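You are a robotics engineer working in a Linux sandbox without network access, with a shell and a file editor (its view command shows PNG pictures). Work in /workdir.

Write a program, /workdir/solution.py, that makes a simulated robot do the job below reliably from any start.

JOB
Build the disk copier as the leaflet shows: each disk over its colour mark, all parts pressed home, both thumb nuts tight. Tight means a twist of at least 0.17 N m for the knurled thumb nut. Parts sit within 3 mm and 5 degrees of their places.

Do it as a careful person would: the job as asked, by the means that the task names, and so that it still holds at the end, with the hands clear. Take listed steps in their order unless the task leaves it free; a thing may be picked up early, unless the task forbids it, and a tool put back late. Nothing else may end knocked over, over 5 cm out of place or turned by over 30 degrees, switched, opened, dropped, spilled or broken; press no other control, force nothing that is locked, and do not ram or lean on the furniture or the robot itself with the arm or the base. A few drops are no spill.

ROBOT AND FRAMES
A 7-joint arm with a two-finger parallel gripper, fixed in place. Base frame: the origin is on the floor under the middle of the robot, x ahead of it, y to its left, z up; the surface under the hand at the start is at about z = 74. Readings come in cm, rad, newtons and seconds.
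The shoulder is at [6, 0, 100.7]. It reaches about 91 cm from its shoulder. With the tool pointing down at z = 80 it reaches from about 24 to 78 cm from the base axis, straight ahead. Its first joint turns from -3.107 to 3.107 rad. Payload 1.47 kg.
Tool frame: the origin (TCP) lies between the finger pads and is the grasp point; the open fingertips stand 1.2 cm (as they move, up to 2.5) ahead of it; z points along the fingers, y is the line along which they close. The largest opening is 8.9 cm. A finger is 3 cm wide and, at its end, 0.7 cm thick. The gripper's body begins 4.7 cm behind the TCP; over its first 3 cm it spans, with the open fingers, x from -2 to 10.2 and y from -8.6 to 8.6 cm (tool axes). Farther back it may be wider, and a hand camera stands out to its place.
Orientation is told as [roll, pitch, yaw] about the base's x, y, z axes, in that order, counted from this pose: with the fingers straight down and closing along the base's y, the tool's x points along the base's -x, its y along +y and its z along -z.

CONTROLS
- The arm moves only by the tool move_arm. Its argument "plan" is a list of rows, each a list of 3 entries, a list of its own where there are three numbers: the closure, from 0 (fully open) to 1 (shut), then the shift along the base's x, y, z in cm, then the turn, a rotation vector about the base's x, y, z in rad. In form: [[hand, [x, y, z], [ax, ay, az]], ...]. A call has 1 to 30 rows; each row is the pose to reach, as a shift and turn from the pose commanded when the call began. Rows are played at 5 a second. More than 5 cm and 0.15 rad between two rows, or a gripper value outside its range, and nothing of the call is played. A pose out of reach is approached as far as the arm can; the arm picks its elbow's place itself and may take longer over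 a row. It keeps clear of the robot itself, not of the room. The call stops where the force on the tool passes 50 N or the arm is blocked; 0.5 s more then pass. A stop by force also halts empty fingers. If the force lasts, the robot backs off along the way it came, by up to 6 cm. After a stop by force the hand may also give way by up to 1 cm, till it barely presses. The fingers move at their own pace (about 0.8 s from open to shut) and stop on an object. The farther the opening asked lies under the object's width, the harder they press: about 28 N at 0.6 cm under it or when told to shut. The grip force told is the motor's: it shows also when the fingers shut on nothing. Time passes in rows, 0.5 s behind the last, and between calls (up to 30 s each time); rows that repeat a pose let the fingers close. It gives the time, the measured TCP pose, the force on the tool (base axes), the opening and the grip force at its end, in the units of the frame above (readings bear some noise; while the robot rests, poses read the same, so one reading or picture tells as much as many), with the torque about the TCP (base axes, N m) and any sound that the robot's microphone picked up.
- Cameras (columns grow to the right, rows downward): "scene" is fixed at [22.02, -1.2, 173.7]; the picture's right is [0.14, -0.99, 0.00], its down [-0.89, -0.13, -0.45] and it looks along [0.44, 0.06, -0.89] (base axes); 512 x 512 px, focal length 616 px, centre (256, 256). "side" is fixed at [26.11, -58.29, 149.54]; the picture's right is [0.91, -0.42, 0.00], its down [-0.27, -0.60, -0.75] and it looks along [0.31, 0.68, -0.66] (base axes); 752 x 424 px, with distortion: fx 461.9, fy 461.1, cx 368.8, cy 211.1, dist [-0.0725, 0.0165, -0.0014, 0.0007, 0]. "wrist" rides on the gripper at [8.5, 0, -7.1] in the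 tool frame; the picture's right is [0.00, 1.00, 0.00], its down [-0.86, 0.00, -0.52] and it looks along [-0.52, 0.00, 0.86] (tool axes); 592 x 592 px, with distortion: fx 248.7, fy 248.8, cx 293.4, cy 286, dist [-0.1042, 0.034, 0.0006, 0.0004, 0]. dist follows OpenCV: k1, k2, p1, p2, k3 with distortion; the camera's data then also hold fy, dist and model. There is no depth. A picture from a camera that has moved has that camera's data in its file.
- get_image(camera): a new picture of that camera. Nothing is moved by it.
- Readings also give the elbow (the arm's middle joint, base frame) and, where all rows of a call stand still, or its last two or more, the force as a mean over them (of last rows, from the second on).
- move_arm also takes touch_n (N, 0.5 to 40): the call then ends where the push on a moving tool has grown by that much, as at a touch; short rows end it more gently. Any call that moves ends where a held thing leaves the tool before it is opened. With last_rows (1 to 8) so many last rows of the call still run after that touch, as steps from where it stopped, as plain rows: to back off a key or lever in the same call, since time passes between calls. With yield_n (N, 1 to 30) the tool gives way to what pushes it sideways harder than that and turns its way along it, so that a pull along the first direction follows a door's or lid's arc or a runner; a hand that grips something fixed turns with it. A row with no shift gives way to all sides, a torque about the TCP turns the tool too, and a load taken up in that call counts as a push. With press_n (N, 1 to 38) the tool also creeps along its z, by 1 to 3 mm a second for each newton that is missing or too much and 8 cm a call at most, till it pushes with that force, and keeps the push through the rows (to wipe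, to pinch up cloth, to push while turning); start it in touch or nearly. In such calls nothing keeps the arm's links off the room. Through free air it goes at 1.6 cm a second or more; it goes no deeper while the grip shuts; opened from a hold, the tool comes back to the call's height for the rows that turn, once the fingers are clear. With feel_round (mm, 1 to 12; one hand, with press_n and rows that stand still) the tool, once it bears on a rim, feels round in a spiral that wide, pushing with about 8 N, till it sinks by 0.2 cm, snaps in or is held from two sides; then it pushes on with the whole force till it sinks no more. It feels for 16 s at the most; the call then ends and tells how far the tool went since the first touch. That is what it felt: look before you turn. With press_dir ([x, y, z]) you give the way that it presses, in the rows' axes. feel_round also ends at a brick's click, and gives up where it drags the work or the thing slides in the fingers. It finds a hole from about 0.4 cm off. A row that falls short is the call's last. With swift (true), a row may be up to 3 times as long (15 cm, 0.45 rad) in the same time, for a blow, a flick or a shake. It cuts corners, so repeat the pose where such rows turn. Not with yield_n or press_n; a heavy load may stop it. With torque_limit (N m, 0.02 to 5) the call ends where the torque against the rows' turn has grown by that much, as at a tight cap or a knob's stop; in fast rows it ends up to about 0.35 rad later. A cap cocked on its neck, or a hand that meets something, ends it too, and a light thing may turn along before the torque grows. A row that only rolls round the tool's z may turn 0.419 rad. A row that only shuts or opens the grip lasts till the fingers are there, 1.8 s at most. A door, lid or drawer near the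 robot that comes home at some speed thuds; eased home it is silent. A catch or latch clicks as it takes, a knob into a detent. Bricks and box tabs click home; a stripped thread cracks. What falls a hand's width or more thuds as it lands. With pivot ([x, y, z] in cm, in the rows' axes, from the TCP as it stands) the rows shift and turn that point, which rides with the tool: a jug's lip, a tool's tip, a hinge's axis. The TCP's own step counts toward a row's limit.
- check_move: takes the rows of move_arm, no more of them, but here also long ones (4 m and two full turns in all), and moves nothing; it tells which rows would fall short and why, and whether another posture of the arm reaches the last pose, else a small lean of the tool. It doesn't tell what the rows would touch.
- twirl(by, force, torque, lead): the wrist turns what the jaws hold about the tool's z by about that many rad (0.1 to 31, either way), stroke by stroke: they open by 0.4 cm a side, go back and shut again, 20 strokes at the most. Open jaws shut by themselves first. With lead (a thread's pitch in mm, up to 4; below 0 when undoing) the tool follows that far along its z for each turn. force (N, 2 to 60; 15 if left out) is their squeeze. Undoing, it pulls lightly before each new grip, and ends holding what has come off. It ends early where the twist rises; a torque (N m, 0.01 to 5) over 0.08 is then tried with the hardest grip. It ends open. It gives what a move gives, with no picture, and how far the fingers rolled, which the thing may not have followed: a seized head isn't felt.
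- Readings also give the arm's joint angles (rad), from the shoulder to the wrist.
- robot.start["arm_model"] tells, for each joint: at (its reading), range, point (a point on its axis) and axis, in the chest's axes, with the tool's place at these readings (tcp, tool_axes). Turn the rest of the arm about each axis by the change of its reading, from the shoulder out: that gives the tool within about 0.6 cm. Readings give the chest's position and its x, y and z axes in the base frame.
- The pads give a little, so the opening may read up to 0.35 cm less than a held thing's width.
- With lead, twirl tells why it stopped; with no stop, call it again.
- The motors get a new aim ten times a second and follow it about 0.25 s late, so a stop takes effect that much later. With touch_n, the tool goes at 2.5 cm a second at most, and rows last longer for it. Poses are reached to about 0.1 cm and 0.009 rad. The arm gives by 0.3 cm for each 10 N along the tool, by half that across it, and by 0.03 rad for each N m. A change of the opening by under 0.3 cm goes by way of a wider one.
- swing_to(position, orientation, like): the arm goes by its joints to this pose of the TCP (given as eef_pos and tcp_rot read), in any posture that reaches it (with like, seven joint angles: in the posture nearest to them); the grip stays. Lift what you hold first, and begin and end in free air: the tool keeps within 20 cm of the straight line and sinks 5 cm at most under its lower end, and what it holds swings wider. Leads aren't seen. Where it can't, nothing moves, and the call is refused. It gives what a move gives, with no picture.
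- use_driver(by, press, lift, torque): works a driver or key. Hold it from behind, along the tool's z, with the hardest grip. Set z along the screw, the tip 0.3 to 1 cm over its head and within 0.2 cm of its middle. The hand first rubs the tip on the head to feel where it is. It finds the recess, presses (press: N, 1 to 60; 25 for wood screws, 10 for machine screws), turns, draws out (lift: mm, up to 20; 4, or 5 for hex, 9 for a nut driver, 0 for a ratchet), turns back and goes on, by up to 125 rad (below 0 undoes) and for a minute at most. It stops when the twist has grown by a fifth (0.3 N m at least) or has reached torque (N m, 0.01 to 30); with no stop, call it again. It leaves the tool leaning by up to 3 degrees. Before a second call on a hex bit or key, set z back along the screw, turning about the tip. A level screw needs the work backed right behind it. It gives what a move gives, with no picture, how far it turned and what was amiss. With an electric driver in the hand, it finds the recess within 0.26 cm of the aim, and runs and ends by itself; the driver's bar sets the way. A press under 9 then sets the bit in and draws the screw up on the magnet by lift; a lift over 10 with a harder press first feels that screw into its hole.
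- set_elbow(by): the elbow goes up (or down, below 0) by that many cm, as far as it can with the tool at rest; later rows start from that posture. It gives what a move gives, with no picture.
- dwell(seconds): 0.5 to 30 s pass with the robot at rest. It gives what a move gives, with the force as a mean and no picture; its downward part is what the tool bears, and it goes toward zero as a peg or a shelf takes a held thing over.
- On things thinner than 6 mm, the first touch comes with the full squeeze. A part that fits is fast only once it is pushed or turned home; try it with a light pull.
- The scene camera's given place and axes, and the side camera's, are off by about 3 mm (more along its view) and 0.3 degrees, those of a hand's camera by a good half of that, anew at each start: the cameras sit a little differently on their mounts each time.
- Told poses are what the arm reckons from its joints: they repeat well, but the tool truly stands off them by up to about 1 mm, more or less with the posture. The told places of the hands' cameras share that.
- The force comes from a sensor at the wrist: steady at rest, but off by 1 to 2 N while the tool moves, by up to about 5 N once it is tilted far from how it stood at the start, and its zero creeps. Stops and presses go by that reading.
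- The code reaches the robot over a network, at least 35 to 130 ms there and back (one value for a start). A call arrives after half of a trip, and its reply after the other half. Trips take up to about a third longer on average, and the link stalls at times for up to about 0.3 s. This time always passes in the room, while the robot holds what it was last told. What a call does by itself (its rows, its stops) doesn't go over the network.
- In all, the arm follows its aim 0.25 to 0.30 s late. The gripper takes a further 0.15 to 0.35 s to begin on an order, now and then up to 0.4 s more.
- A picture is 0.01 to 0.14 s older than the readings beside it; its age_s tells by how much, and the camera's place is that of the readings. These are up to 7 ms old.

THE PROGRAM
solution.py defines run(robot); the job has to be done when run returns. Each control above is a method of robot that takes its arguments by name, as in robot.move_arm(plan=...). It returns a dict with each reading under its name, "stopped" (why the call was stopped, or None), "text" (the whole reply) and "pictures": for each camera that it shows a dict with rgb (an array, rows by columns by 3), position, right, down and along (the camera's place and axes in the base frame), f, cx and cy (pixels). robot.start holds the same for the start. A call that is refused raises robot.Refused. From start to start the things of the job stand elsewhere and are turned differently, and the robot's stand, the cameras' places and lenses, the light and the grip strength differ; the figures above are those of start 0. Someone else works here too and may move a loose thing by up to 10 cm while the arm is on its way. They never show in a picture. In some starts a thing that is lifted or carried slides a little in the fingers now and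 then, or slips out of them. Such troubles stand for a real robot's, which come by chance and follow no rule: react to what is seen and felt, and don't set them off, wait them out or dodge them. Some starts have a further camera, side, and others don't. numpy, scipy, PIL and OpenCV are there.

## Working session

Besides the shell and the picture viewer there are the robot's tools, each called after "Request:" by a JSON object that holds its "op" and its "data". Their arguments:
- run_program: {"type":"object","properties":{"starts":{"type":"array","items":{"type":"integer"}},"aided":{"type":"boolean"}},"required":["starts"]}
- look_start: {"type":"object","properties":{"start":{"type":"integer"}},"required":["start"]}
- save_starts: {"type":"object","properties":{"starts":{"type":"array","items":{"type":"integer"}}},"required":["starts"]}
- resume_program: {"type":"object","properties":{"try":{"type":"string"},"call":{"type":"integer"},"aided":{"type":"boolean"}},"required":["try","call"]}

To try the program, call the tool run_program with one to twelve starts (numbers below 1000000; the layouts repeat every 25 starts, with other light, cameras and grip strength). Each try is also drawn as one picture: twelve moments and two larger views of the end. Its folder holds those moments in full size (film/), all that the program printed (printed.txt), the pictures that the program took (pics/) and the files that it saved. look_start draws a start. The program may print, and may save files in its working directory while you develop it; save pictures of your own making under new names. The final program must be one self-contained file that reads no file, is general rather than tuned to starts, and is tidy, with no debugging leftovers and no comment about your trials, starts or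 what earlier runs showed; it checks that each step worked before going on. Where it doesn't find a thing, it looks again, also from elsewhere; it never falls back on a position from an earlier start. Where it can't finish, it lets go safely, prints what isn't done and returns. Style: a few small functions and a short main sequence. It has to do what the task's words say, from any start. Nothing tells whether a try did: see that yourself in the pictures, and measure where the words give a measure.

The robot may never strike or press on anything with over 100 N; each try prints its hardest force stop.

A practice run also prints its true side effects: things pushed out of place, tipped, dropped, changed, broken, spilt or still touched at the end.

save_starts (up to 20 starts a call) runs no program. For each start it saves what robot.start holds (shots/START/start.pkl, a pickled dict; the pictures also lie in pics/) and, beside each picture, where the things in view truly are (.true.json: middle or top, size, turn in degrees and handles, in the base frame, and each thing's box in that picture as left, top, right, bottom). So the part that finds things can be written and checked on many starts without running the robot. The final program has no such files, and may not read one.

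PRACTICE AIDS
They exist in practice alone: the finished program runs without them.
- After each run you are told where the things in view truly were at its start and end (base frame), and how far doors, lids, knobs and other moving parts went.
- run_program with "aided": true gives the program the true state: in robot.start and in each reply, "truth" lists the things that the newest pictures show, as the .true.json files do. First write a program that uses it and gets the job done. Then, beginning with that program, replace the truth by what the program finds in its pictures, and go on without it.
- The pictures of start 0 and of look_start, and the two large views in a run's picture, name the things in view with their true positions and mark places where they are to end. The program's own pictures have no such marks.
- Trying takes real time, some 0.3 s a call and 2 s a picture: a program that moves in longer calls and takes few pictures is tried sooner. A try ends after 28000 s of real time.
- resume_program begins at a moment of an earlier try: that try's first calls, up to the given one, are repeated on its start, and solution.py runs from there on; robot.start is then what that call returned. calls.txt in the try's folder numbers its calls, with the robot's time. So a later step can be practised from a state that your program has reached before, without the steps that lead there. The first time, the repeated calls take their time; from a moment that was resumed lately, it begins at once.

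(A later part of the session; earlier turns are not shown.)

```bash
cd /workdir && cat src/10_geometry.py src/20_parts.py
```

```text
"""Builds the disk copier: finds the parts, fits them in the leaflet's order, tightens the nuts.

Lengths are in cm, angles in rad. A pose is a 4 x 4 matrix; a part's frame has its origin in the
middle of its underside and the axes of the copier's base when the part is fitted.
"""
import itertools
from collections import namedtuple

import cv2
import numpy as np
from scipy import ndimage, optimize
from scipy.spatial.transform import Rotation

PI = np.pi
X, Y, Z = np.eye(3)
DOWN = np.diag([-1.0, 1.0, -1.0, 1.0])
RANDOM = np.random.default_rng(0)
BOX_EDGES = [(i, i | bit) for i in range(8) for bit in (1, 2, 4) if not i & bit]


class Trouble(Exception):
    """A step did not work."""


# ---------------------------------------------------------------- geometry

def shift(*offset):
    pose = np.eye(4)
    pose[:3, 3] = np.hstack(offset)
    return pose


def turn(vector):
    pose = np.eye(4)
    pose[:3, :3] = Rotation.from_rotvec(vector).as_matrix()
    return pose


def flat(x, y, z, yaw):
    return shift(x, y, z) @ turn(yaw * Z)


def frame(origin, axes):
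    pose = shift(origin)
    u, _, vt = np.linalg.svd(np.transpose(axes))
    pose[:3, :3] = u @ vt
    return pose


def inverse(pose):
    return np.linalg.inv(pose)


def apply(pose, points):
    return np.asarray(points) @ pose[:3, :3].T + pose[:3, 3]


def unit(vectors):
    return vectors / (np.linalg.norm(vectors, axis=-1, keepdims=True) + 1e-12)


def rotation_between(a, b):
    return Rotation.from_matrix(b[..., :3, :3] @ np.swapaxes(a[..., :3, :3], -1, -2)).as_rotvec()


def nearly(a, b, distance, angle):
    return (np.linalg.norm((a - b)[..., :3, 3], axis=-1) < distance) & (np.linalg.norm(rotation_between(a, b), axis=-1) < angle)


def heading(vector):
    return np.arctan2(vector[..., 1], vector[..., 0])


def wrap(angle):
    return (angle + PI) % (2 * PI) - PI


class Boxes(namedtuple("Boxes", "poses halves")):
    """A solid made of boxes."""

    def at(self, pose):
        return Boxes(pose @ self.poses, self.halves)

    def corners(self):
        signs = np.array(list(itertools.product((-1, 1), repeat=3)))
        local = signs * self.halves[:, None]
        return (local @ self.poses[:, :3, :3].swapaxes(1, 2) + self.poses[:, None, :3, 3]).reshape(-1, 3)


def union(solids):
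    solids = list(solids)
    return Boxes(np.concatenate([s.poses for s in solids]), np.concatenate([s.halves for s in solids]))


def box(x, y, z):
    """The box that spans three ranges; a single number stands for the range from minus it to it."""
    spans = np.array([(-r, r) if np.isscalar(r) else sorted(r) for r in (x, y, z)], float)
    return Boxes(shift(spans.mean(1))[None], np.diff(spans).T / 2)


def cylinder(radius, z, x=0.0, y=0.0):
    slat = box(radius * np.cos(PI / 8), radius * np.sin(PI / 8), z)
    return union(slat.at(flat(x, y, 0, k * PI / 4)) for k in range(4))


def span(solid):
    heights = solid.corners()[:, 2]
    return heights.min(), heights.max()


def distances(points, solid):
    """How far each point is from each of a solid's boxes."""
    axes = solid.poses[:, :3, :3]
    local = (points @ np.hstack(axes)).reshape(*points.shape[:-1], len(axes), 3) - np.einsum("oi,oij->oj", solid.poses[:, :3, 3], axes)
    return np.linalg.norm(np.maximum(abs(local) - solid.halves, 0), axis=-1)


def gap(poses, halves, others, reach=1.5):
    """For each of n placings of a solid, given as (n, m, 4, 4) poses, its distance from others."""
    n, m, o = np.nonzero(distances(poses[..., :3, 3], others) < np.linalg.norm(halves, axis=1)[:, None] + reach)
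    a, b = poses[n, m, :3, :3].swapaxes(1, 2), others.poses[o, :3, :3].swapaxes(1, 2)
    axes = np.concatenate([a, b, unit(np.cross(a[:, :, None], b[:, None]).reshape(-1, 9, 3) + 1e-6 * a[:, :1])], axis=1)
    apart = (abs(axes @ (poses[n, m] - others.poses[o])[:, :3, 3:]) - abs(axes @ a.swapaxes(1, 2)) @ halves[m, :, None]
             - abs(axes @ b.swapaxes(1, 2)) @ others.halves[o, :, None])
    result = np.full(len(poses), reach)
    np.minimum.at(result, n, apart[..., 0].max(axis=1, initial=-99))
    return result


def ray_hits(origins, steps, solids, shrink=0.0):
    """The share of each step at which it enters the first of the solids; inf where it meets none."""
    axes = solids.poses[:, :3, :3]
    start = np.einsum("...oi,oij->...oj", np.asarray(origins)[..., None, :] - solids.poses[:, :3, 3], axes)
    step = np.einsum("...i,oij->...oj", steps, axes) + 1e-12
    halves = np.maximum(solids.halves - shrink, 0)
    near, far = (-np.sign(step) * halves - start) / step, (np.sign(step) * halves - start) / step
    enter, leave = near.max(-1), far.min(-1)
    return np.where((enter < leave) & (enter > 0), enter, np.inf).min(-1)


def outline(solid):
    """The edges of a solid's boxes, as pairs of points."""
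    edges = solid.corners().reshape(-1, 8, 3)[:, BOX_EDGES].reshape(-1, 2, 3)
    edges = np.unique(edges.round(4), axis=0)
    return edges[np.linalg.norm(edges[:, 1] - edges[:, 0], axis=1) > 1e-3]


def ring(radius, x, y, z, count=12):
    angles = np.linspace(0, 2 * PI, count + 1)
    radius = radius / np.cos(PI / count)
    points = np.c_[x + radius * np.cos(angles), y + radius * np.sin(angles), np.full(count + 1, z)]
    return np.stack([points[:-1], points[1:]], axis=1)


# ---------------------------------------------------------------- the kit

# solid: what it fills; edges: what shows of it; grips: solids with the axis to pinch them along;
# alike: the turns that leave it the same; marks: eight points on its top that lack its colour, and eight that have it.
Shape = namedtuple("Shape", "solid edges colour grips alike marks", defaults=((), (np.eye(4),), np.zeros((0, 3))))
HALF_TURNS = [turn(k * PI * Z) for k in range(2)]
QUARTER_TURNS = [turn(k * PI / 2 * Z) for k in range(4)]
ATTITUDES = [turn(k * PI / 2 * axis) for k, axis in ((0, X), (1, X), (-1, X), (1, Y), (-1, Y), (2, X))]
DISK_COLOURS = ("red", "orange", "yellow", "green", "blue", "white")
NUTS = ("left nut", "right nut")
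LOOSE = ("fan", "power module", "heat sink", *NUTS)
LEAFLETS = ("first leaflet", "second leaflet", "third leaflet")
DISK_X = -5.02 + 1.7 * np.arange(6)
POST_X, POST_TOP, STUD_TOP = 12.0, 14.7, 15.9
TABLE, BOARD, SLAB, RESTS = 74.0, 2.48, 1.8, 1.2
WIDEST = 8.9
PITCH = 0.08

# Where each part ends on the base, in the leaflet's order; mouth is the height at which it enters.
Seat = namedtuple("Seat", "x y z yaw mouth snaps", defaults=(False,))
SEATS = {
    "power module": Seat(9.8, -2.8, 2.7, 0, 3.1, True), "heat sink": Seat(9.8, 2.8, 2.7, 0, 3.1, True),
    "outer memory": Seat(7.5, 0, 2.7, 0, 3.2, True), "inner memory": Seat(5.6, 0, 2.7, 0, 3.2, True),
    "fan": Seat(-7.43, 0, 2.5, 0, 3.7),
    "boot stick": Seat(-11.35, -3.41, 2.7, 0, 3.3, True), "dust filter": Seat(-9.82, 0, 2.5, 0, 3.85),
    "back wall": Seat(-0.77, 3.72, 1.1, 0, 2.5), "front wall": Seat(-0.77, -3.72, 1.1, PI, 2.5),
    **{f"{colour} disk": Seat(x, 0, 3.12, 0, 9.9, True) for colour, x in zip(DISK_COLOURS, DISK_X)},
    "top bar": Seat(0, 0, POST_TOP, 0, STUD_TOP),
    "left nut": Seat(-POST_X, 0, POST_TOP + 0.6, 0, STUD_TOP),
    "right nut": Seat(POST_X, 0, POST_TOP + 0.6, 0, STUD_TOP),
}


def edges_of(*solids):
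    return np.concatenate([outline(solid) for solid in solids])


def patch(x, y, z, half_x, half_y):
    return box((x - half_x, x + half_x), (y - half_y, y + half_y), (z, z))


def face_ring(radius, x, z):
    return ring(radius, 0, z, x, 16)[..., [2, 0, 1]]


def base_shape():
    rims = [(9.8, 2.8, 3.09, 1.48, 1.49), (9.8, -2.8, 3.07, 1.4, 1.79), (7.5, 0, 3.16, 0.37, 3.69),
            (5.6, 0, 3.16, 0.37, 3.69), (-7.52, 0, 3.65, 0.97, 3.31), (-9.9, 0, 3.83, 0.485, 3.41),
            (-11.47, -3.44, 3.29, 0.46, 0.9)]
    marks = [patch(x, -4.68, BOARD, 0.5, 0.37) for x in DISK_X]
    tongues = [patch(x, -0.7, 3.045, 0.11, 1.51) for x in DISK_X]
    slots = [patch(-0.78, y, BOARD, 5.25, 0.22) for y in (-3.77, 3.77)]
    body = box(12.91, 4.95, (0, BOARD - 0.03))
    sockets = [box((x - a, x + a), (y - b, y + b), (0, z)) for x, y, z, a, b in rims]
    posts = [cylinder(r, (0, z), x) for x in (-POST_X, POST_X) for r, z in ((0.63, POST_TOP), (0.27, STUD_TOP))]
    rings = [ring(r, x, 0, z) for x in (-POST_X, POST_X) for r, z in ((0.6, POST_TOP), (0.15, STUD_TOP))]
    edges = edges_of(body, *marks, *tongues, *slots, *(patch(*rim) for rim in rims))
    return Shape(union([body, *sockets, *posts]), np.concatenate([edges, *rings]), "dark")


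def block_shape(x, y, z, colour, alike, prints=()):
    body = box(x / 2, y / 2, z)
    grips = [(body, axis) for axis in range(3) if 2 * body.halves[0, axis] < WIDEST - 1]
    return Shape(body, np.concatenate([outline(body), *prints]), colour, grips, alike)


def tabbed_shape(thick, wide, high, tab, top, colour, alike, prints):
    """A plate with a tab on its upper edge."""
    body, lug = box(thick / 2, wide / 2, (0, high)), box(thick / 2, tab, (high, top))
    path = [(-wide / 2, 0), (-wide / 2, high), (tab[0], high), (tab[0], top), (tab[1], top), (tab[1], high),
            (wide / 2, high), (wide / 2, 0)]
    a, b = (np.c_[np.full(8, side * thick / 2), path] for side in (-1, 1))
    edges = [np.stack(pair, axis=1) for pair in ((a, b), (a, np.roll(a, 1, 0)), (b, np.roll(b, 1, 0)))]
    both = union([body, lug])
    return Shape(both, np.concatenate(edges + prints), colour, [(body, 1), (lug, 1), (both, 0)], alike)


def disk_shape(colour):
    panels = [box((x, x), 3.09, (0.3, 9.3)) for x in (-0.47, 0.47)] + [box((0.47, 0.47), 2.6, (2.55, 8.46))]
    return tabbed_shape(0.94, 7.0, 10.0, (-2.86, -0.56), 11.47, colour, [np.eye(4)], [edges_of(*panels)])


def power_shape():
    caps = [ring(0.39, 0, y, 1.8, 8) for y in (-0.7, 0.7)]
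    marks = np.concatenate([ring(r, 0, y, 1.8, 4)[:, 0] for r in (0.1, 0.47) for y in (-0.7, 0.7)])
    return block_shape(2.2, 3.0, (0, 1.8), "black", HALF_TURNS, caps)._replace(marks=marks)


def sink_shape():
    rows = (-0.78, -0.26, 0.26, 0.78)
    slits = union(box((1.2, 1.2), (y - 0.08, y + 0.08), (0.4, 2.0)) for y in rows)
    sides = [outline(slits.at(quarter)) for quarter in QUARTER_TURNS]
    tops = [outline(patch(0, y, 2.0, 1.2, 0.08).at(quarter)) for y in rows for quarter in QUARTER_TURNS[:2]]
    return block_shape(2.4, 2.4, (0, 2.0), "gold", QUARTER_TURNS, sides + tops)


def memory_shape():
    card = box(0.06, 3.4, (0, 3.0))
    chips = [box(0.14, (y - 0.66, y + 0.66), (0.9, 2.78)) for y in (-2.47, -0.83, 0.83, 2.47)]
    contacts = [box(0.07, y, (0, 0.5)) for y in ((-3.25, 0.85), (1.05, 3.25))]
    body = box(0.15, 3.4, (0, 3.0))
    return Shape(union([card, *chips]), edges_of(card, *chips, *contacts), "black", [(body, 1), (body, 0)])


def stick_shape():
    shape = block_shape(0.78, 1.64, (1.14, 4.46), "purple", [np.eye(4)])
    return shape._replace(solid=union([shape.solid, box(0.22, 0.6, (0, 1.14))]))


def wall_shape():
    plate = box(5.2, 0.2, (0, 8.8))
    ribs = [box((max(x - 0.3, -5.2), min(x + 0.3, 5.2)), (-0.6, -0.2), (1.6, 8.25)) for x in np.arange(-3, 4) * 1.7]
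    return Shape(union([plate, *ribs]), edges_of(plate, *ribs), "grey", [(box(5.2, (-0.6, 0.2), (0, 8.8)), 1)])


def nut_shape():
    rings = [ring(r, 0, 0, z, count) for z in (0, 1.2) for r, count in ((1.2, 16), (0.26, 6))]
    return Shape(cylinder(1.2, (0, 1.2)), np.concatenate(rings), "gold", [(box(0.4, 1.2, (0, 1.2)), 1)],
                 [turn(k * PI / 6 * Z) for k in range(6)], np.concatenate([ring(r, 0, 0, 1.2, 8)[:, 0] for r in (0.08, 0.7)]))


def slab_shape(*prints):
    body = box(7.34, 13.45, (0, SLAB))
    return Shape(body, edges_of(body, *prints), "beige")


def leaflet_shape():
    sheet = box(21, (0, 0.3), (0, 29.7)).at(turn(-0.51 * X))
    return Shape(sheet, outline(sheet), "paper")


SHAPES = {
    **dict.fromkeys(LEAFLETS, leaflet_shape()),
    "battery": Shape(box(11.4, 3.1, (0, 3.1)), None, "dark"),
    "cell holder": Shape(union([box(1.85, 4.25, (0, 1.4)), box(1.0, 3.4, (1.4, 2.5))]), None, "pink"),
    "bar rests": Shape(union(box((x - 0.6, x + 0.6), 3, (-RESTS, 0)) for x in (-7.75, 7.75)), None, "beige"),
    "base": base_shape(),
    "rack": slab_shape(),
    "tray": slab_shape(patch(-4.5, 7.0, SLAB, 0.79, 3.07)),
    "power module": power_shape(),
    "heat sink": sink_shape(),
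    "outer memory": memory_shape(), "inner memory": memory_shape(),
    "fan": block_shape(1.5, 6.0, (0, 6.0), "black", HALF_TURNS,
                       [face_ring(r, side * x, 3.0) for r, x in ((2.77, 0.75), (1.05, 0.75)) for side in (-1, 1)]),
    "boot stick": stick_shape(),
    "dust filter": tabbed_shape(0.46, 6.16, 6.18, (-1.06, 1.06), 7.78, "white", HALF_TURNS,
                                [face_ring(2.67, x, 3.0) for x in (-0.23, 0.23)]),
    "back wall": wall_shape(), "front wall": wall_shape(),
    **{f"{colour} disk": disk_shape(colour) for colour in DISK_COLOURS},
    "top bar": block_shape(26.2, 4.78, (0, 0.6), "dark", HALF_TURNS,
                           [ring(0.33, x, 0, 0.6, 8) for x in (-POST_X, POST_X)]),
    "left nut": nut_shape(), "right nut": nut_shape(),
}

MARKS = np.array([[(x + k, -4.68, BOARD) for k in (-0.2, 0, 0.2)] for x in DISK_X])      # the base's colour marks
RACK_FRONT = box(7.34, (-13.45, 5.5), (0, SLAB))      # what the disks leave in sight of the rack

# The slots of the rack and the tray, in their frames.
FAN_SLOT = flat(-4.5, 7.0, 0.4, 0)
DISK_SLOTS = [flat(x, 9.0, 0.4, 0) for x in 2.4 * (np.arange(6) - 2.5)]
SLOTS = {
    "back wall": ("rack", flat(0, 0.5, 0.4, 0)), "front wall": ("rack", flat(0, -5.0, 0.4, 0)),
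    "dust filter": ("rack", flat(0, -11.0, 0.4, PI / 2)), "boot stick": ("tray", flat(-5.0, -9.5, 1.0, 0)),
    "inner memory": ("tray", flat(0.5, 7.0, 0.8, 0)), "outer memory": ("tray", flat(4.5, 7.0, 0.8, 0)),
}


LENS = frame([8.5, 0, -7.05], [Y, [-0.856, 0, -0.517], [-0.517, 0, 0.856]])      # the camera in the tool frame


def fingertip(opening):
    """How far the fingertips stand ahead of the TCP."""
    return np.sqrt(5.14 ** 2 - (opening / 2 - 1) ** 2) - 2.59


def hand_solid(inner, outer=None):
    """The gripper and its camera in the tool frame, for all openings from inner to outer."""
    outer = inner if outer is None else outer
    tip, a, b = max(fingertip(inner), fingertip(outer)), inner / 2, outer / 2
    finger = union([box(1.5, (a, b + 0.7), (tip - 4.7, tip)), box(0.85, (a, b + 1.3), (tip - 4.7, tip - 0.95)),
                    box(1.4, (a, b + 1.7), (-5, tip - 3.9)), box(1.4, (a, b + 3.3), (-6, tip - 5.0)),
                    box(1.4, (a, 5.1 + 0.41 * outer), (-9, tip - 6.0))])
    body = [box((-2.1, 3.0), 5.2, (-7.7, -4.7)), box((-2.6, 3.2), 5.2, (-10, -7.7)), box((-3.1, 3.5), 5.0, (-12.5, -10)),
            box(3.75, 4.7, (-29, -12.5)), box((-5.7, -3), 1.55, (-11.4, -8.15)),
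            box((7.0, 10.8), 1.5, (-10.4, -6.4)), box((3, 8), 0.6, (-12.8, -9))]
    return union([finger, finger.at(turn(PI * Z)), *body])
```

```bash
cd /workdir && cat src/40_arm.py src/60_job.py
```

```text
# ---------------------------------------------------------------- the arm

class Linkage:
    """The arm's kinematics, for many postures at once."""

    def __init__(self, start):
        model, chest = start["arm_model"], frame(start["chest position"], start["chest axes"])
        self.zero, self.limits = np.array(model["at"]), np.array(model["range"])
        self.points, self.axes = apply(chest, model["point"]), unit(np.array(model["axis"]) @ chest[:3, :3].T)
        self.tool = chest @ frame(model["tcp"], model["tool_axes"])
        pitch = self.axes[5]
        fore, wrist = (frame(self.points[5], [np.cross(pitch, along), pitch, along]) for along in self.axes[[4, 6]])
        self.links = union([box(5, 8, (-18, 5)).at(fore), box(8, 12, (-40, -14)).at(fore),
                            box((-12.2, 4.5), 5, (-6, 8)).at(wrist)])
        self.carriers = [4, 4, 5]

    def motions(self, joints):
        """How each link has moved since the start."""
        turns = Rotation.from_rotvec(((joints - self.zero)[..., None] * self.axes).reshape(-1, 3))
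        steps = np.tile(np.eye(4), (len(joints), 7, 1, 1))
        steps[..., :3, :3] = turns.as_matrix().reshape(-1, 7, 3, 3)
        steps[..., :3, 3] = self.points - np.einsum("njab,jb->nja", steps[..., :3, :3], self.points)
        for j in range(1, 7):
            steps[:, j] = steps[:, j - 1] @ steps[:, j]
        return steps

    def tools(self, joints):
        return self.motions(joints)[:, -1] @ self.tool

    def link_poses(self, joints):
        return self.motions(joints)[:, self.carriers] @ self.links.poses

    def solve(self, poses):
        """Postures with the elbow up for the tool's poses, and their margin to the limits (below 0: none)."""
        joints = np.tile([0, 0.5, 0, 1.4, 0, 1.2, 0.0], (len(poses), 1))
        joints[:, 0] = heading(poses[:, :3, 3] - 25 * poses[:, :3, 2] - self.points[0])
        joints[:, 6] = joints[:, 0] - heading(poses[:, :3, 0])
        for _ in range(10):
            motions = self.motions(joints)
            tools = motions[:, -1] @ self.tool
            axes = np.einsum("njab,jb->nja", motions[..., :3, :3], self.axes)
            points = np.einsum("njab,jb->nja", motions[..., :3, :3], self.points) + motions[..., :3, 3]
            slopes = np.concatenate([np.cross(axes, tools[:, None, :3, 3] - points) / 30, axes], axis=2)
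            slopes[:, 2] = 0
            error = np.c_[(poses - tools)[:, :3, 3] / 30, rotation_between(tools, poses)]
            step = slopes @ np.linalg.solve(slopes.swapaxes(1, 2) @ slopes + 1e-3 * np.eye(6), error[..., None])
            joints += np.clip(step[..., 0], -0.5, 0.5)
            joints[:, 3] = np.maximum(joints[:, 3], 0.55)
        joints[:, 6] = wrap(joints[:, 6])
        margins = np.c_[joints - self.limits[:, 0], self.limits[:, 1] - joints,
                        joints[:, 3] - 0.62, joints[:, 5] - 0.15, 1.9 - abs(joints[:, 4])]
        return joints, np.where(np.linalg.norm(error, axis=1) < 0.003, margins.min(1), -1)


def line(start, end, step=4.5):
    """The poses on the straight way from one pose to another."""
    offset, swing = (end - start)[:3, 3], rotation_between(start, end)
    count = int(max(np.linalg.norm(offset) / step, np.linalg.norm(swing) / 0.14)) + 1
    return np.array([twist(start[:3, 3], np.r_[offset, swing] * k / count) @ start for k in range(1, count + 1)])


class Arm:
    """The robot's controls, in terms of tool poses; aim is the pose last commanded."""

    def __init__(self, robot):
        self.robot, self.linkage = robot, Linkage(robot.start)
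        self.closure, self.mount, self.snaps = 0.0, np.eye(4), 0
        self.read(robot.start)
        self.aim, self.sure = self.pose, False

    def call(self, control, **arguments):
        try:
            return getattr(self.robot, control)(**arguments)
        except self.robot.Refused as refusal:
            raise Trouble(f"the robot refused: {refusal}") from refusal

    def read(self, reply):
        self.reply, self.joints, self.opening = reply, np.array(reply["joint angles"]), reply["opening"]
        self.pose = shift(reply["eef_pos"]) @ turn(Rotation.from_euler("xyz", reply["tcp_rot"]).as_rotvec()) @ DOWN
        self.snaps += "heard: snap" in reply["text"]
        return reply["stopped"]

    def follow(self, poses, **options):
        """Goes through the poses and comes to rest; tells why it stopped, if it did."""
        poses = [*poses, poses[-1], poses[-1]]
        for first in range(0, len(poses), 30):
            rows = poses[first:first + 30]
            plan = [[self.closure, (row - self.aim)[:3, 3].tolist(), rotation_between(self.aim, row).tolist()]
                    for row in rows]
            stopped = self.read(self.call("move_arm", plan=plan, **options))
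            if stopped:
                way = unit((rows[-1] - self.aim)[:3, 3])
                reached = shift(way * (way @ (self.pose - self.aim)[:3, 3])) @ self.aim
                self.aim, self.sure = self.pose if "the measured one" in stopped else reached, False
                if "left the tool" in stopped:
                    raise Trouble("it slipped out of the fingers")
                return stopped
            self.aim = rows[-1]
        return None

    def move(self, pose, step=4.5, **options):
        return self.follow(line(self.aim, pose, step), **options)

    def rise(self, height, step=4.5, **options):
        return self.move(shift(0, 0, height) @ self.aim, step, **options)

    def twirl(self, angle, **options):
        stopped = self.read(self.call("twirl", by=angle, **options))
        self.aim, self.sure, self.closure = self.pose, False, 1 - self.opening / WIDEST
        return stopped

    def open(self, width):
        self.closure = float(np.clip(1 - width / WIDEST, 0, 1))
        self.follow([self.aim])

    def settle(self):
        """In free air: takes up the planned posture and the exact aim, where the arm may have lost them."""
        joints = self.linkage.solve(self.aim[None])[0][0]
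        if not self.sure or abs(joints - self.joints).max() > 0.15:
            angles = Rotation.from_matrix((self.aim @ DOWN)[:3, :3]).as_euler("xyz")
            self.read(self.call("swing_to", position=self.aim[:3, 3].tolist(), orientation=angles.tolist(),
                                like=joints.tolist()))
            self.sure = True

    def look(self):
        """A picture of the hand's camera."""
        hand = hand_solid(self.opening)
        picture = self.call("get_image", camera="wrist")["pictures"]["wrist"]
        return View(picture, Boxes(hand.poses[:-2], hand.halves[:-2]).at(self.pose)).correct(self.mount)


# ---------------------------------------------------------------- handling

NUDGES = [(r * np.cos(a), r * np.sin(a)) for r, a in zip(0.1 * np.sqrt(np.arange(14)), 2.4 * np.arange(14))]
Goal = namedtuple("Goal", "holder place depth")      # a pose in a holder's frame, at the bottom of a slot that deep


class Handler(Scout):
    """Takes parts, carries them and leaves them."""

    def __init__(self, robot):
        super().__init__(robot)
        self.origin, self.width = None, 0      # where the held part came from, and the opening that holds it
        self.missed = []      # tool poses in which the fingers did not get a part

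    def plan(self, name, grasps, goals, drawbacks, rise):
        """The best way to carry a part; it shuns grasps that have failed."""
        for missed in self.missed:
            tool = inverse(self.bench.poses[name]) @ missed
            grasps = [(width, tools, hold + 3 * nearly(tools, tool, 1.5, 0.4)) for width, tools, hold in grasps]
        return plan_carry(self.linkage, self.bench, name, grasps, goals, drawbacks, rise)

    def pick(self, name, plan):
        """Looks at a part from above and from close by, and lifts it with the planned grasp."""
        arm, poses = self.arm, self.bench.poses
        self.travel(self.overhead(poses[name] @ plan.tool))
        arm.open(plan.width + REACH_IN)
        far = arm.look()
        self.sight(name, [far], 0.3)
        grip = poses[name] @ plan.tool
        self.travel(shift(0, 0, span(SHAPES[name].solid.at(poses[name]))[1] + 1 - apply(grip, 2.6 * Z)[2]) @ grip)
        self.sight(name, [far, arm.look()], 0.15)
        grip = poses[name] @ plan.tool
        if not arm.move(grip, 1.0, touch_n=6):
            arm.open(0)
        if arm.closure < 1 or abs(arm.opening - plan.width) > 0.4:
            self.missed.append(grip)
            raise Trouble(f"the fingers did not get the {name}")
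        error = inverse(grip) @ arm.pose
        tool = plan.tool @ shift(error[:3, 3] * (1, 0, 1)) @ turn(rotation_between(np.eye(4), error) * Y)
        self.held, self.grasp, self.width = name, inverse(tool), arm.opening
        self.origin, self.bench.holders[name] = (poses[name], self.bench.holders[name]), None
        must(arm.rise(2.5, 0.8))

    def check_grasp(self, view):
        """Finds where the part is in the fingers, in case it has slid or swung."""
        shape, tool = SHAPES[self.held], self.arm.pose
        side, closing, along = tool[:3, :3].T
        ways = np.array([[*0.04 * closing, 0, 0, 0], [*0.04 * side, 0, 0, 0], [0, 0, 0.04, *0.005 * along],
                         [0, 0, 0.6, 0, 0, 0], [*0.3 * side, 0, 0, 0], [0, 0, 0, *0.1 * closing]])
        still, slid, swung = (fit(shape, tool @ self.grasp, [view], self.bench.solids(self.held), ways[:count],
                                  apply(tool, 1.5 * Z)) for count in (3, 4, 6))
        if swung.share > max(1.35 * still.share, 1.35 * slid.share, 0.5):
            self.grasp = inverse(tool) @ swung.pose
        elif slid.share > 1.12 * still.share:
            self.slide((slid.pose - tool @ self.grasp)[2, 3])
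        return still, slid, swung

    def slide(self, rise):
        self.grasp = inverse(self.arm.pose) @ shift(0, 0, rise) @ self.arm.pose @ self.grasp

    def tool_over(self, goal, height, nudge=(0, 0)):
        return self.bench.poses[goal.holder] @ shift(nudge, height) @ goal.place @ inverse(self.grasp)

    def height_over(self, goal):
        return (self.arm.pose @ self.grasp - self.bench.poses[goal.holder] @ goal.place)[2, 3]

    def aim_at(self, holder, doubt):
        """Looks at the held part and at what it is to go into, unless it hides that."""
        view = self.arm.look()
        self.check_grasp(view)
        if self.held != "top bar":
            self.confirm(holder, [view], loose(doubt, 0.05 * doubt, 0.001))

    def hover(self, goal):
        """Carries the held part to just above a slot, taking aim on the way."""
        self.travel(self.overhead(self.tool_over(goal, goal.depth)))
        self.aim_at(goal.holder, 0.3)
        self.travel(self.tool_over(goal, goal.depth + 1.5))
        self.aim_at(goal.holder, 0.1)

    def touch(self, goal, nudge):
        """Lets the held part down a little way into a slot; tells whether it met something."""
        self.arm.move(self.tool_over(goal, goal.depth + 1.5, nudge), touch_n=6)
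        return self.arm.move(self.tool_over(goal, goal.depth - 0.7, nudge), 0.25, touch_n=4)

    def goes_in(self, goal, nudge, slack, force):
        """Tries once to push the held part down its slot, and takes it back up if it stays higher than the slack."""
        arm, heard = self.arm, self.arm.snaps
        if not self.touch(goal, nudge) and self.height_over(goal) > 1:
            arm.rise(0.7 - self.height_over(goal), 0.4, touch_n=8)
        if self.height_over(goal) < 0.9 and arm.snaps == heard:
            arm.rise(-self.height_over(goal) - (0.6 if force else 0), 0.15, touch_n=force or 5)
        if arm.snaps > heard or self.height_over(goal) < slack:
            return True
        must(arm.rise(goal.depth + 1.5 - self.height_over(goal), 1.5))
        return False

    def lower(self, goal, force):
        """Puts the held part into a slot, and pushes it on to the bottom with a force; it feels for the way in."""
        self.hover(goal)
        if self.goes_in(goal, (0, 0), 0.2, force):
            return
        if goal.depth > 1 and self.touch(goal, (0, 0.7 * np.sign(goal.place[1, 3] + 0.1))):
            self.slide(goal.depth - self.height_over(goal))
            must(self.arm.rise(1.5))
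        for nudge in NUDGES:
            if goal.depth < 1:
                self.aim_at(goal.holder, 0.1)
            if self.goes_in(goal, nudge, np.clip(goal.depth - 0.7, 0.2, 0.9), force):
                return
        raise Trouble(f"the {self.held} does not go in")

    def release(self, pose, holder=None):
        """Leaves the held part at a pose, and lifts the fingers over it."""
        name, self.held = self.held, None
        self.arm.open(self.arm.opening + LET_GO)
        self.bench.put(name, pose, holder)
        must(self.arm.rise(span(SHAPES[name].solid.at(pose))[1] + 2 - apply(self.arm.aim, 2.6 * Z)[2], 1.5))

    def set_down(self, pose, holder=None):
        """Leaves the held part in a holder's slot, or on what lies under the pose."""
        if holder in ("rack", "tray"):
            place = inverse(self.bench.poses[holder]) @ pose
            self.lower(Goal(holder, place, SLAB - place[2, 3]), 4)
        else:
            self.travel(shift(0, 0, 1.5) @ pose @ inverse(self.grasp))
            self.check_grasp(self.arm.look())
            self.arm.move(shift(0, 0, -0.7) @ pose @ inverse(self.grasp), 0.25, touch_n=3)
        self.release(pose, holder)

    def set_aside(self, name):
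        """Stands a part on a free spot, upright if that can be done and else on its side; tells whether it could."""
        shape, spots = SHAPES[name], free_spots(self.bench, name, self.shoulder)
        uprights = [ATTITUDES[0], ATTITUDES[5]] if name in NUTS else ATTITUDES[:1]
        for attitudes in (uprights, ATTITUDES[1:5]):
            goals = np.array([resting(shape, spot, turn(k * PI / 4 * Z) @ attitude)
                              for spot in spots for k in range(8) for attitude in attitudes])
            drawbacks = 0 if attitudes is uprights else righting_costs(self.linkage, self.bench, name, goals)
            plan = self.plan(name, grasps_of(name), goals, drawbacks, 3)
            if plan.cost < np.inf:
                self.pick(name, plan)
                self.set_down(goals[plan.goal])
                if goals[plan.goal, 2, 2] < -0.9:
                    self.bench.poses[name] = goals[plan.goal] @ twist(middle_of(shape), np.r_[0, 0, 0, PI * X])
                self.sight(name, [self.arm.look()], 0.4)
                return True
        return False

    def press(self, name):
        """Presses on a part's top with the shut fingertips; tells how far above its seat it stays."""
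        arm, seat = self.arm, self.bench.seat(name)
        tools = np.array([seat @ turn(k * PI / 4 * Z) @ DOWN @ turn(lean * axis)
                          for k in range(8) for axis in (X, Y) for lean in np.arange(-4, 5) * 0.12])
        tips = box(1.5, 0.7, (fingertip(0), fingertip(0))).corners() @ tools[:, :3, :3].swapaxes(1, 2)
        lowest = tips[..., 2:] < tips[..., 2:].min(1, keepdims=True) + 0.01
        tools[:, :3, 3] = apply(seat, top_of(SHAPES[name])) - (tips * lowest).sum(1) / lowest.sum(1)
        costs = tightness(self.linkage, tools, hand_solid(0), 3, self.bench.solids(name)) + lean_cost(tools)
        if costs.min() == np.inf:
            raise Trouble(f"the fingers cannot press the {name}")
        tool = tools[np.argmin(costs + 0.1 * np.linalg.norm(rotation_between(arm.aim, tools), axis=1))]
        arm.open(0)
        self.travel(shift(0, 0, 2.5) @ tool)
        arm.rise(-3, 0.3, touch_n=4)
        arm.rise(-2.5, 0.15, touch_n=20)
        left = arm.pose[2, 3] - tool[2, 3]
        must(arm.move(shift(0, 0, 2.5) @ tool))
        return left

    def let_go(self):
        """Puts back what the fingers still hold, or else sets it down where it is, and lifts the hand clear."""
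        arm = self.arm
        if self.held and arm.opening > self.width - 0.15:
            try:
                self.set_down(*self.origin)
            except Trouble:
                if self.held and arm.opening > self.width - 0.15:
                    arm.rise(TABLE - arm.aim[2, 3], 0.4, touch_n=4)
        if self.held:
            self.bench.forget(self.held)
        self.held = None
        arm.open(arm.opening + LET_GO)
        arm.rise(5, 1.5)
        self.travel(self.overhead(arm.aim))
```

```bash
cd /workdir && cat src/70_main.py src/55_scout.py
```

```text
# ---------------------------------------------------------------- the job

AWKWARD = 7      # a plan that costs more than this is worth a new grasp on the way


class Job(Handler):
    """Fits the parts to the base."""

    def plan_fitting(self, name):
        """The plan that takes a part straight to its seat, its place there, and how far above that it is left."""
        seat = self.bench.seats[name]
        choices = [(flat(*seat[:4]) @ alike, early) for alike in SHAPES[name].alike
                   for early in ((0, 1.3) if "disk" in name else (0,))]
        goals = np.array([self.bench.poses["base"] @ shift(0, 0, early) @ place for place, early in choices])
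        grasps = turning_grasps() if name in NUTS else grasps_of(name)
        plan = self.plan(name, grasps, goals, [1.5 * early for _, early in choices], seat.mouth - seat.z + 2)
        return plan, *choices[plan.goal or 0]

    def make_way(self, name):
        """Stands a part where it can be taken better, or else one of its neighbours; tells whether it could."""
        return any(self.set_aside(other) for other in [name] * (name in LOOSE) + self.bench.neighbours(name, 10))

    def prepare(self, name):
        """Moves loose parts till there is a good way to take a part to its seat, and returns that way."""
        for moves in range(6):
            riders = self.bench.neighbours(name, 0.6) if name == "top bar" else []
            plan, place, early = self.plan_fitting(name)
            awkward = plan.cost == np.inf or (plan.cost > AWKWARD and name in LOOSE and moves < 2)
            if not (riders or awkward) or not self.make_way([*riders, name][0]):
                break
        if riders or plan.cost == np.inf:
            raise Trouble(f"the fingers cannot get at the {[*riders, name][0]}")
        return plan, place, early

    def bring(self, name):
        """Takes a part to its seat and leaves it there."""
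        seat = self.bench.seats[name]
        plan, place, early = self.prepare(name)
        self.pick(name, plan)
        if name in NUTS:
            self.start_thread(seat)
        else:
            force = 0 if early else 12 if seat.snaps else 5
            self.lower(Goal("base", shift(0, 0, early) @ place, seat.mouth - seat.z - early), force)
        self.release(self.bench.poses["base"] @ place, "base")

    def start_thread(self, seat):
        """Sets the held nut on its stud and turns it till it withstands a light pull."""
        arm, places = self.arm, np.array([flat(*seat[:3], k * PI / 6) for k in range(12)])
        wrists = self.linkage.solve(self.bench.poses["base"] @ places @ inverse(self.grasp))[0][:, 6]
        goal = Goal("base", places[np.argmin(abs(wrists + 1.3))], seat.mouth - seat.z)
        self.hover(goal)
        for nudge in NUDGES:
            must(arm.move(self.tool_over(goal, goal.depth + 0.8, nudge)))
            arm.move(self.tool_over(goal, -0.1, nudge), 0.15, touch_n=4)
            turned = twist((arm.aim @ self.grasp)[:3, 3], np.array([0, 0, -0.1, 0, 0, -2.6])) @ arm.aim
            must(arm.move(turned))
            if arm.rise(0.8, 0.1, touch_n=3):
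                return must(arm.move(shift(0, 0, 0.05) @ turned))
        raise Trouble(f"the {self.held} does not take the thread")

    def tighten(self, name):
        """Runs a nut down its stud till the twist rises, and pulls it up well over the twist asked for."""
        arm, seat = self.arm, self.bench.seat(name)
        arm.open(2.4 + REACH_IN)
        for turns in (4, 2, 2, 2, 2):
            tool = flat(*seat[:3, 3] + (0.2 + fingertip(2.4) + PITCH * turns) * Z, heading(-arm.aim[:3, 0])) @ DOWN
            if not nearly(tool, arm.aim, 1.5, 0.2):
                self.travel(shift(0, 0, 3) @ tool)
            must(arm.move(tool, 1.0, touch_n=6))
            if "twist" in (arm.twirl(2 * PI * turns, lead=10 * PITCH, torque=0.22) or ""):
                arm.twirl(2.0, lead=10 * PITCH, torque=0.3)
                return must(arm.rise(3.5, 1.5))
        raise Trouble(f"the {name} does not get tight")

    def stands_proud(self, name):
        """Looks whether a part stands higher than its seat; it is trouble if it is not there at all."""
        match = self.refit(name, [self.arm.look()], loose(0.05, 0.01, 0.4, 0.005))
        if match.share < 0.35:
            raise Trouble(f"the {name} does not show in its seat")
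        return (match.pose - self.bench.seat(name))[2, 3] > 0.3

    def secure(self, name, heard):
        """Makes sure that a part in its seat is home: heard to snap, seen to be down, pressed or screwed tight."""
        if name in NUTS:
            self.tighten(name)
            if self.stands_proud(name):
                raise Trouble(f"the {name} has not gone down")
        elif self.arm.snaps == heard and (self.bench.seats[name].snaps or self.stands_proud(name)):
            if self.press(name) > 0.25 and self.arm.snaps == heard:
                raise Trouble(f"the {name} does not go home")

    def install(self, name):
        """Fits a part; after trouble it lets go, looks where things are and tries again."""
        heard = self.arm.snaps
        for attempt in range(6):
            try:
                if attempt:
                    self.let_go()
                    self.look_again(name)
                if not self.bench.fitted(name):
                    self.bring(name)
                return self.secure(name, heard)
            except Trouble as trouble:
                print(f"Trouble with the {name}: {trouble}.")
        raise Trouble(f"the {name} could not be fitted")


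def run(robot):
    job, undone = Job(robot), list(SEATS)
    try:
        job.get_bearings()
        while undone:
            job.install(undone[0])
            undone.pop(0)
        print("The copier is built, and both nuts are tight.")
    except Trouble as trouble:
        print(f"Stopped, since {trouble}. Not done: {', '.join(undone)}.")
    try:
        job.let_go()
    except Trouble as trouble:
        print(f"The hand is not clear: {trouble}.")
# ---------------------------------------------------------------- looking round

HIGH = 31      # a height of the tool over the table at which it clears all that stands there


def viewpoint(target, distance, yaw, lean=0.0):
    """The tool's pose from which the hand's camera has a point in the middle of its picture."""
    return shift(target) @ turn(yaw * Z) @ DOWN @ turn(lean * Y) @ shift(-apply(LENS, distance * Z))


def solve_mount(views, fits, base):
    """The camera's offset and the one pose of the base that agree best with its poses in the views."""
    points = np.array(list(itertools.product((-11, -4, 4, 11), (-4.5, 4.5), (0, 3))) + [(-12, 0, 13), (12, 0, 13)])
    seen = [view.project(apply(pose, points)) for view, pose in zip(views, fits)]

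    def poses(x):
        return shift(x[:3]) @ turn(x[3:6]), base @ flat(x[6], x[7], 0, x[8])

    def errors(x):
        mount, pose = poses(x)
        misses = [view.correct(mount).project(apply(pose, points)) - pixels for view, pixels in zip(views, seen)]
        return np.r_[np.ravel(misses), x[:3] / (0.2, 0.2, 0.5), x[3:6] / 0.004]

    return poses(optimize.least_squares(errors, np.zeros(9), loss="soft_l1", f_scale=0.5).x)


def must(stopped):
    if stopped:
        raise Trouble(f"the arm was stopped: {stopped}")


class Scout:
    """Moves the arm through free air and finds things."""

    def __init__(self, robot):
        self.arm, self.bench, self.white = Arm(robot), Bench(), None
        self.linkage = self.arm.linkage
        self.shoulder = self.linkage.points[0]
        self.held, self.grasp = None, None      # the part in the hand, and its pose in the tool frame
        scene = View(robot.start["pictures"]["scene"])
        self.centre = scene.eye + scene.pose[:3, 2] * (TABLE - scene.eye[2]) / scene.pose[2, 2]

    def carried(self):
        hand = hand_solid(self.arm.opening)
        return union([hand, SHAPES[self.held].solid.at(self.grasp)]) if self.held else hand

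    def travel(self, pose):
        must(self.arm.follow(plan_way(self.linkage, self.arm.aim, pose, self.carried(), self.bench.solids(self.held))))
        self.arm.settle()

    def overhead(self, pose):
        """The tool's pose raised till all that it carries is higher than the posts."""
        lowest = span(self.carried().at(pose))[0]
        return raised(self.linkage, pose, pose[2, 3] + TABLE + STUD_TOP + 1.5 - lowest)

    def look_round(self, target, distance, sides, *without):
        """Views of a point from some sides, told from the way out from the robot, as far as the arm gets there."""
        views, hand, obstacles = [], self.carried(), self.bench.solids(self.held)
        ways = sorted(itertools.product((1, 1.25, 1.5), (0, -0.3, 0.3), (0, 0.25, 0.5, -0.25, -0.45)),
                      key=lambda way: 2 * way[0] + 0.5 * abs(way[1]) + abs(way[2]))
        for side in heading(target - self.shoulder) + np.array(sides):
            poses = np.array([viewpoint(target, k * distance, side + yaw, lean) for k, yaw, lean in ways])
            eyes = (poses @ LENS)[:, :3, 3]
            clear = ray_hits(eyes, target - eyes, self.bench.solids(self.held, *without)) > 0.93
            joints, margins = self.linkage.solve(poses)
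            room = np.minimum(gap(poses[:, None] @ hand.poses, hand.halves, obstacles, 3),
                              gap(self.linkage.link_poses(joints), self.linkage.links.halves, obstacles, 3))
            for pose in poses[clear & (margins > 0.1) & (room > 2.9)][:1]:
                self.travel(pose)
                views.append(self.arm.look())
        return views

    def sweep(self, radius):
        """Views from an arc high over the place that the scene camera looks at."""
        views = []
        for angle in heading(self.centre - self.shoulder) + 0.3 * np.arange(-3, 4):
            self.travel(flat(*self.shoulder[:2], TABLE + HIGH, angle) @ flat(radius, 0, 0, PI / 2) @ DOWN)
            views.append(self.arm.look())
        self.white = white_of(views)
        return views

    def sights(self, colour, views, *without):
        """The views with their layers for a colour; what is known and is no mere floor is left out of them."""
        covers = [SHAPES[name].solid.at(pose) for name, pose in self.bench.poses.items()
                  if name not in ("rack", "tray", "top bar", "bar rests", *without)]
        return [(view, colour_layers(view, colour, self.white, covers)) for view in views]

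    def colour_order(self, views, places, *without):
        """For each of the disks' colours the place that has it, and how clearly they show."""
        table = np.array([colour_at(places, self.sights(colour, views, *without)).mean(1) for colour in DISK_COLOURS])
        order = optimize.linear_sum_assignment(-table)[1]
        return order, table[range(6), order].mean()

    def refit(self, name, views, doubt, searches=(1.0, 0.3)):
        if self.held:
            self.bench.poses[self.held] = self.arm.pose @ self.grasp
        return fit(SHAPES[name], self.bench.poses[name], views, self.bench.solids(name), doubt, searches=searches)

    def confirm(self, name, views, doubt):
        """Corrects a thing's pose from the views; it is trouble if they do not show it there."""
        match = self.refit(name, views, doubt)
        if match.share < 0.35:
            raise Trouble(f"the {name} is not where it was")
        self.bench.correct(name, match.pose)

    def sight(self, name, views, slack):
        """Corrects a part's pose from the views, by way of the rack or tray if it stands in one."""
        holder = self.bench.holders.get(name)
        if holder in ("rack", "tray"):
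            self.confirm(holder, views, loose(slack, 0.05 * slack, 0.001))
            self.confirm(name, views, loose(0.05, 0.002, 0.01, 0.005))
        else:
            self.confirm(name, views, loose(slack, 0.15 * slack))

    def find_standing(self, name, views, centre, reach, floor=TABLE, part=None):
        """The two ways round in which a large flat thing, or a part of it, may stand where its colour shows."""
        shape = SHAPES[name] if part is None else SHAPES[name]._replace(solid=part)
        points = lattice(centre, reach, [floor - centre[2, 3] + 2 * shape.solid.halves[0, 2]], 1.0)
        pose, merit = search(shape, self.sights(shape.colour, views), points, self.bench.solids(name), shift(floor * Z))
        if merit < 0.35:
            raise Trouble(f"the {name} was not found")
        middle = shape.solid.poses[0]
        return [pose @ middle @ half @ inverse(middle) for half in HALF_TURNS]

    def find_holders(self, views):
        """Finds the tray and the rack, and what stands in their slots."""
        bench, dots = self.bench, np.outer(np.linspace(-0.5, 0.5, 5), Y)
        stick = apply(SLOTS["boot stick"][1], top_of(SHAPES["boot stick"]) + dots)[None]
        tabs = np.array([apply(slot, top_of(SHAPES["red disk"]) + dots) for slot in DISK_SLOTS])
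        purple = self.sights("purple", views)
        bench.put("tray", max(self.find_standing("tray", views, shift(self.centre), 55),
                              key=lambda pose: colour_at(apply(pose, stick), purple).mean()))
        bench.put("rack", max(self.find_standing("rack", views, shift(self.centre), 55, part=RACK_FRONT),
                              key=lambda pose: self.colour_order(views, apply(pose, tabs))[1]))
        for name in ("tray", "rack"):
            self.confirm(name, views, loose(0.6, 0.04, 0.001))
        order, clearness = self.colour_order(views, apply(bench.poses["rack"], tabs))
        if clearness < 0.35:
            raise Trouble("the disks were not found")
        disks = {f"{colour} disk": ("rack", DISK_SLOTS[k]) for colour, k in zip(DISK_COLOURS, order)}
        bench.slots.update({**SLOTS, **disks})
        for name in bench.slots:
            bench.put(name, *bench.home(name))

    def find_base(self, views):
        fits = [fit(SHAPES["base"], pose, views, self.bench.solids("base"), loose(0.6, 0.04, 0.001))
                for pose in self.find_standing("base", views, self.bench.middle(), 30)]
        best = max(fits, key=lambda match: match.share + self.colour_order(views, apply(match.pose, MARKS))[1])
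        self.bench.put("base", best.pose)

    def find_bar(self, views):
        bench = self.bench
        bench.put("top bar", self.find_standing("top bar", views, bench.middle(), 30, TABLE + RESTS)[0])
        self.confirm("top bar", views, loose(0.6, 0.04))
        bench.put("bar rests", bench.poses["top bar"])
        bench.slots["top bar"] = ("bar rests", np.eye(4))

    def find_others(self, names, views):
        """Finds things that are no part of the job, where they are there, so as to keep clear of them."""
        middle = self.bench.middle()
        for name in names:
            shape = SHAPES[name]
            if name in LEAFLETS:
                points, yaws = lattice(middle, 75, [13], 1.5), heading(middle[:3, 0]) + np.array([-0.3, 0.3])
            else:
                points, yaws = lattice(middle @ shift(50, 0, 0), 22, [1.5], 0.7), (-PI, PI)
            pose, merit = search(shape, self.sights(shape.colour, views), points, self.bench.solids(), shift(TABLE * Z), yaws)
            if merit > (0.35 if name in LEAFLETS else 0.25):
                self.bench.put(name, pose)

    def calibrate(self):
        """Finds how the hand's camera sits on its mount, from views of the base all round."""
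        base = self.bench.poses["base"]
        views = self.look_round(apply(base, 3 * Z), 28, (0.6, 1.8, 3.1, 4.3, 5.5), "base")
        fits = [self.refit("base", [view], loose(0.5, 0.03, 0.3, 0.01)) for view in views]
        clear = [(view, match.pose) for view, match in zip(views, fits) if match.share > 0.4]
        if len(clear) < 3:
            raise Trouble("the base does not show clearly")
        self.arm.mount, self.bench.poses["base"] = solve_mount(*zip(*clear), base)
        return views

    def guess(self, name, views, barred):
        """The point at which a loose part most likely lies; the bar, on which a dark part hardly shows, gets a search of its own."""
        shape, bar, others = SHAPES[name], self.bench.poses["bar rests"], union([self.bench.solids(), *barred])
        sights = self.sights(shape.colour, views)
        found = [search(shape, sights, lattice(self.bench.middle() @ shift(12, -4, 0), (43, 32), (0.7, 1.7, 2.7), 0.7), others)]
        if name == "power module":
            found.append(search(shape, sights, lattice(bar, (13, 2.4), [1.5], 0.3), others, shift(0, 0, bar[2, 3] + 0.6)))
        return apply(max(found, key=lambda entry: entry[1])[0], middle_of(shape))

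    def identify(self, names, spot, views):
        """Which of some parts of one colour lies at a spot, and how; None if none of them does."""
        sights, solids = self.sights(SHAPES[names[0]].colour, views), self.bench.solids()
        starts = lattice(shift(spot + 0.6 * Z), 0.7, [0], 0.7).reshape(-1, 3)
        floors = np.unique((starts[:, 2] - ray_hits(starts, -Z, solids)).round(1))
        found = {name: locate(SHAPES[name], spot, sights, solids, floors) for name in names}
        best = max(found, key=lambda name: found[name][0])
        return (best, found[best][1]) if found[best][0] > 1.25 else None

    def find_loose(self, names, views):
        """Finds parts that lie about, by their colours in the views, and makes sure of each from close by."""
        missing, barred = list(names), [cylinder(24, (TABLE - 5, TABLE + HIGH))]
        while missing and len(barred) < 7:
            shape = SHAPES[missing[0]]
            spot = self.guess(missing[0], views, barred)
            close = self.look_round(spot, 17 + shape.solid.halves.max(), (0.8, 2.4, 3.9, 5.5))
            alike = [name for name in missing if SHAPES[name].colour == shape.colour and name != NUTS[NUTS[0] in missing]]
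            found = self.identify(alike, spot, close) if close else None
            if found:
                self.bench.put(*found)
                missing.remove(found[0])
            else:
                barred.append(box(1.5, 1.5, 5).at(shift(spot)))
                views = close + self.overview()
        if missing:
            raise Trouble(f"the {missing[0]} was not found")

    def overview(self):
        """Views of the whole bench from above."""
        places = apply(self.bench.middle(), [(-4, -12, 0), (-4, 10, 0), (16, 10, 0), (36, 12, 0), (36, -12, 0), (16, -14, 0)])
        return [view for k, place in enumerate(places) for view in self.look_round(place + 3 * Z, 32, [(0.7, -0.7)[k % 2]])]

    def find_parts(self, views):
        """Finds anew the loose parts that are not yet fitted; the fan may stand in a slot of the tray."""
        bench, slot = self.bench, self.bench.poses["tray"] @ FAN_SLOT
        names = [name for name in LOOSE if not bench.fitted(name)]
        bench.forget(*names)
        if "fan" in names and colour_at(lattice(slot, (0, 2), (3, 4, 5), 1), self.sights("black", views)).mean() > 0.55:
            bench.put("fan", slot, "tray")
        self.find_loose([name for name in names if name not in bench.poses], views)

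    def read_marks(self, views):
        order, clearness = self.colour_order(views, apply(self.bench.poses["base"], MARKS), "base")
        if clearness < 0.3:
            raise Trouble("the colour marks do not show")
        for colour, k in zip(DISK_COLOURS, order):
            self.bench.seats[f"{colour} disk"] = SEATS[f"{colour} disk"]._replace(x=DISK_X[k])

    def survey(self, radius):
        """Finds all the things of the job."""
        self.arm.open(WIDEST)
        self.travel(raised(self.linkage, self.arm.aim, TABLE + HIGH))
        self.bench = Bench()
        views = self.sweep(radius)
        for find in (self.find_holders, self.find_base, self.find_bar):
            find(views)
        self.find_others(LEAFLETS, views)
        close = self.calibrate()
        self.read_marks(close)
        views = [view.correct(self.arm.mount) for view in views + close] + self.overview()
        for name in ("tray", "rack", "top bar"):
            self.confirm(name, views, loose(0.3, 0.02, 0.001))
        self.find_others(("battery", "cell holder"), views)
        self.find_parts(views)

    def get_bearings(self):
        """Surveys the bench, and again from elsewhere if something is not found."""
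        for radius in (56, 50, 61):
            try:
                return self.survey(radius)
            except Trouble as trouble:
                print(f"Looking again: {trouble}.")
        raise Trouble("the things of the job were not all found")

    def find_moved(self, name, views):
        """Makes sure of a large thing's pose, and looks for it round about if it is not there."""
        shape, was = SHAPES[name], self.bench.poses[name]
        if self.refit(name, views, loose(0.5, 0.03, 0.001)).share < 0.35:
            inside = [other for other, holder in self.bench.holders.items() if holder == name]
            points = lattice(was, 14, [2 * shape.solid.halves[0, 2]], 1.0)
            sights, others = self.sights(shape.colour, views, name, *inside), self.bench.solids(name, *inside)
            self.bench.correct(name, search(shape, sights, points, others, was, (-0.8, 0.8))[0])
        self.confirm(name, views, loose(0.6, 0.04, 0.001))

    def stands_at(self, name, pose, holder):
        """Looks from several sides whether a part is at a pose, or near it, and notes it there if so."""
        self.bench.put(name, pose, holder)
        views = self.look_round(apply(pose, top_of(SHAPES[name])), 22, (0.8, 2.4, 3.9, 5.5), name)
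        match = self.refit(name, views, loose(0.15, 0.02, 0.4, 0.02))
        if match.share > 0.45:
            self.bench.put(name, match.pose, holder)
        else:
            self.bench.forget(name)
        return match.share > 0.45

    def look_again(self, name):
        """Finds out where things are now, and a part that has given trouble above all."""
        bench, views = self.bench, self.overview()
        for large in ("base", "tray", "rack"):
            self.find_moved(large, views)
        places = [(bench.seat(name), "base")] + ([] if name in LOOSE else [bench.home(name)])
        found = any(self.stands_at(name, *place) for place in places)
        self.find_parts(views)
        if not found and name not in LOOSE:
            self.find_loose([name], views)
```

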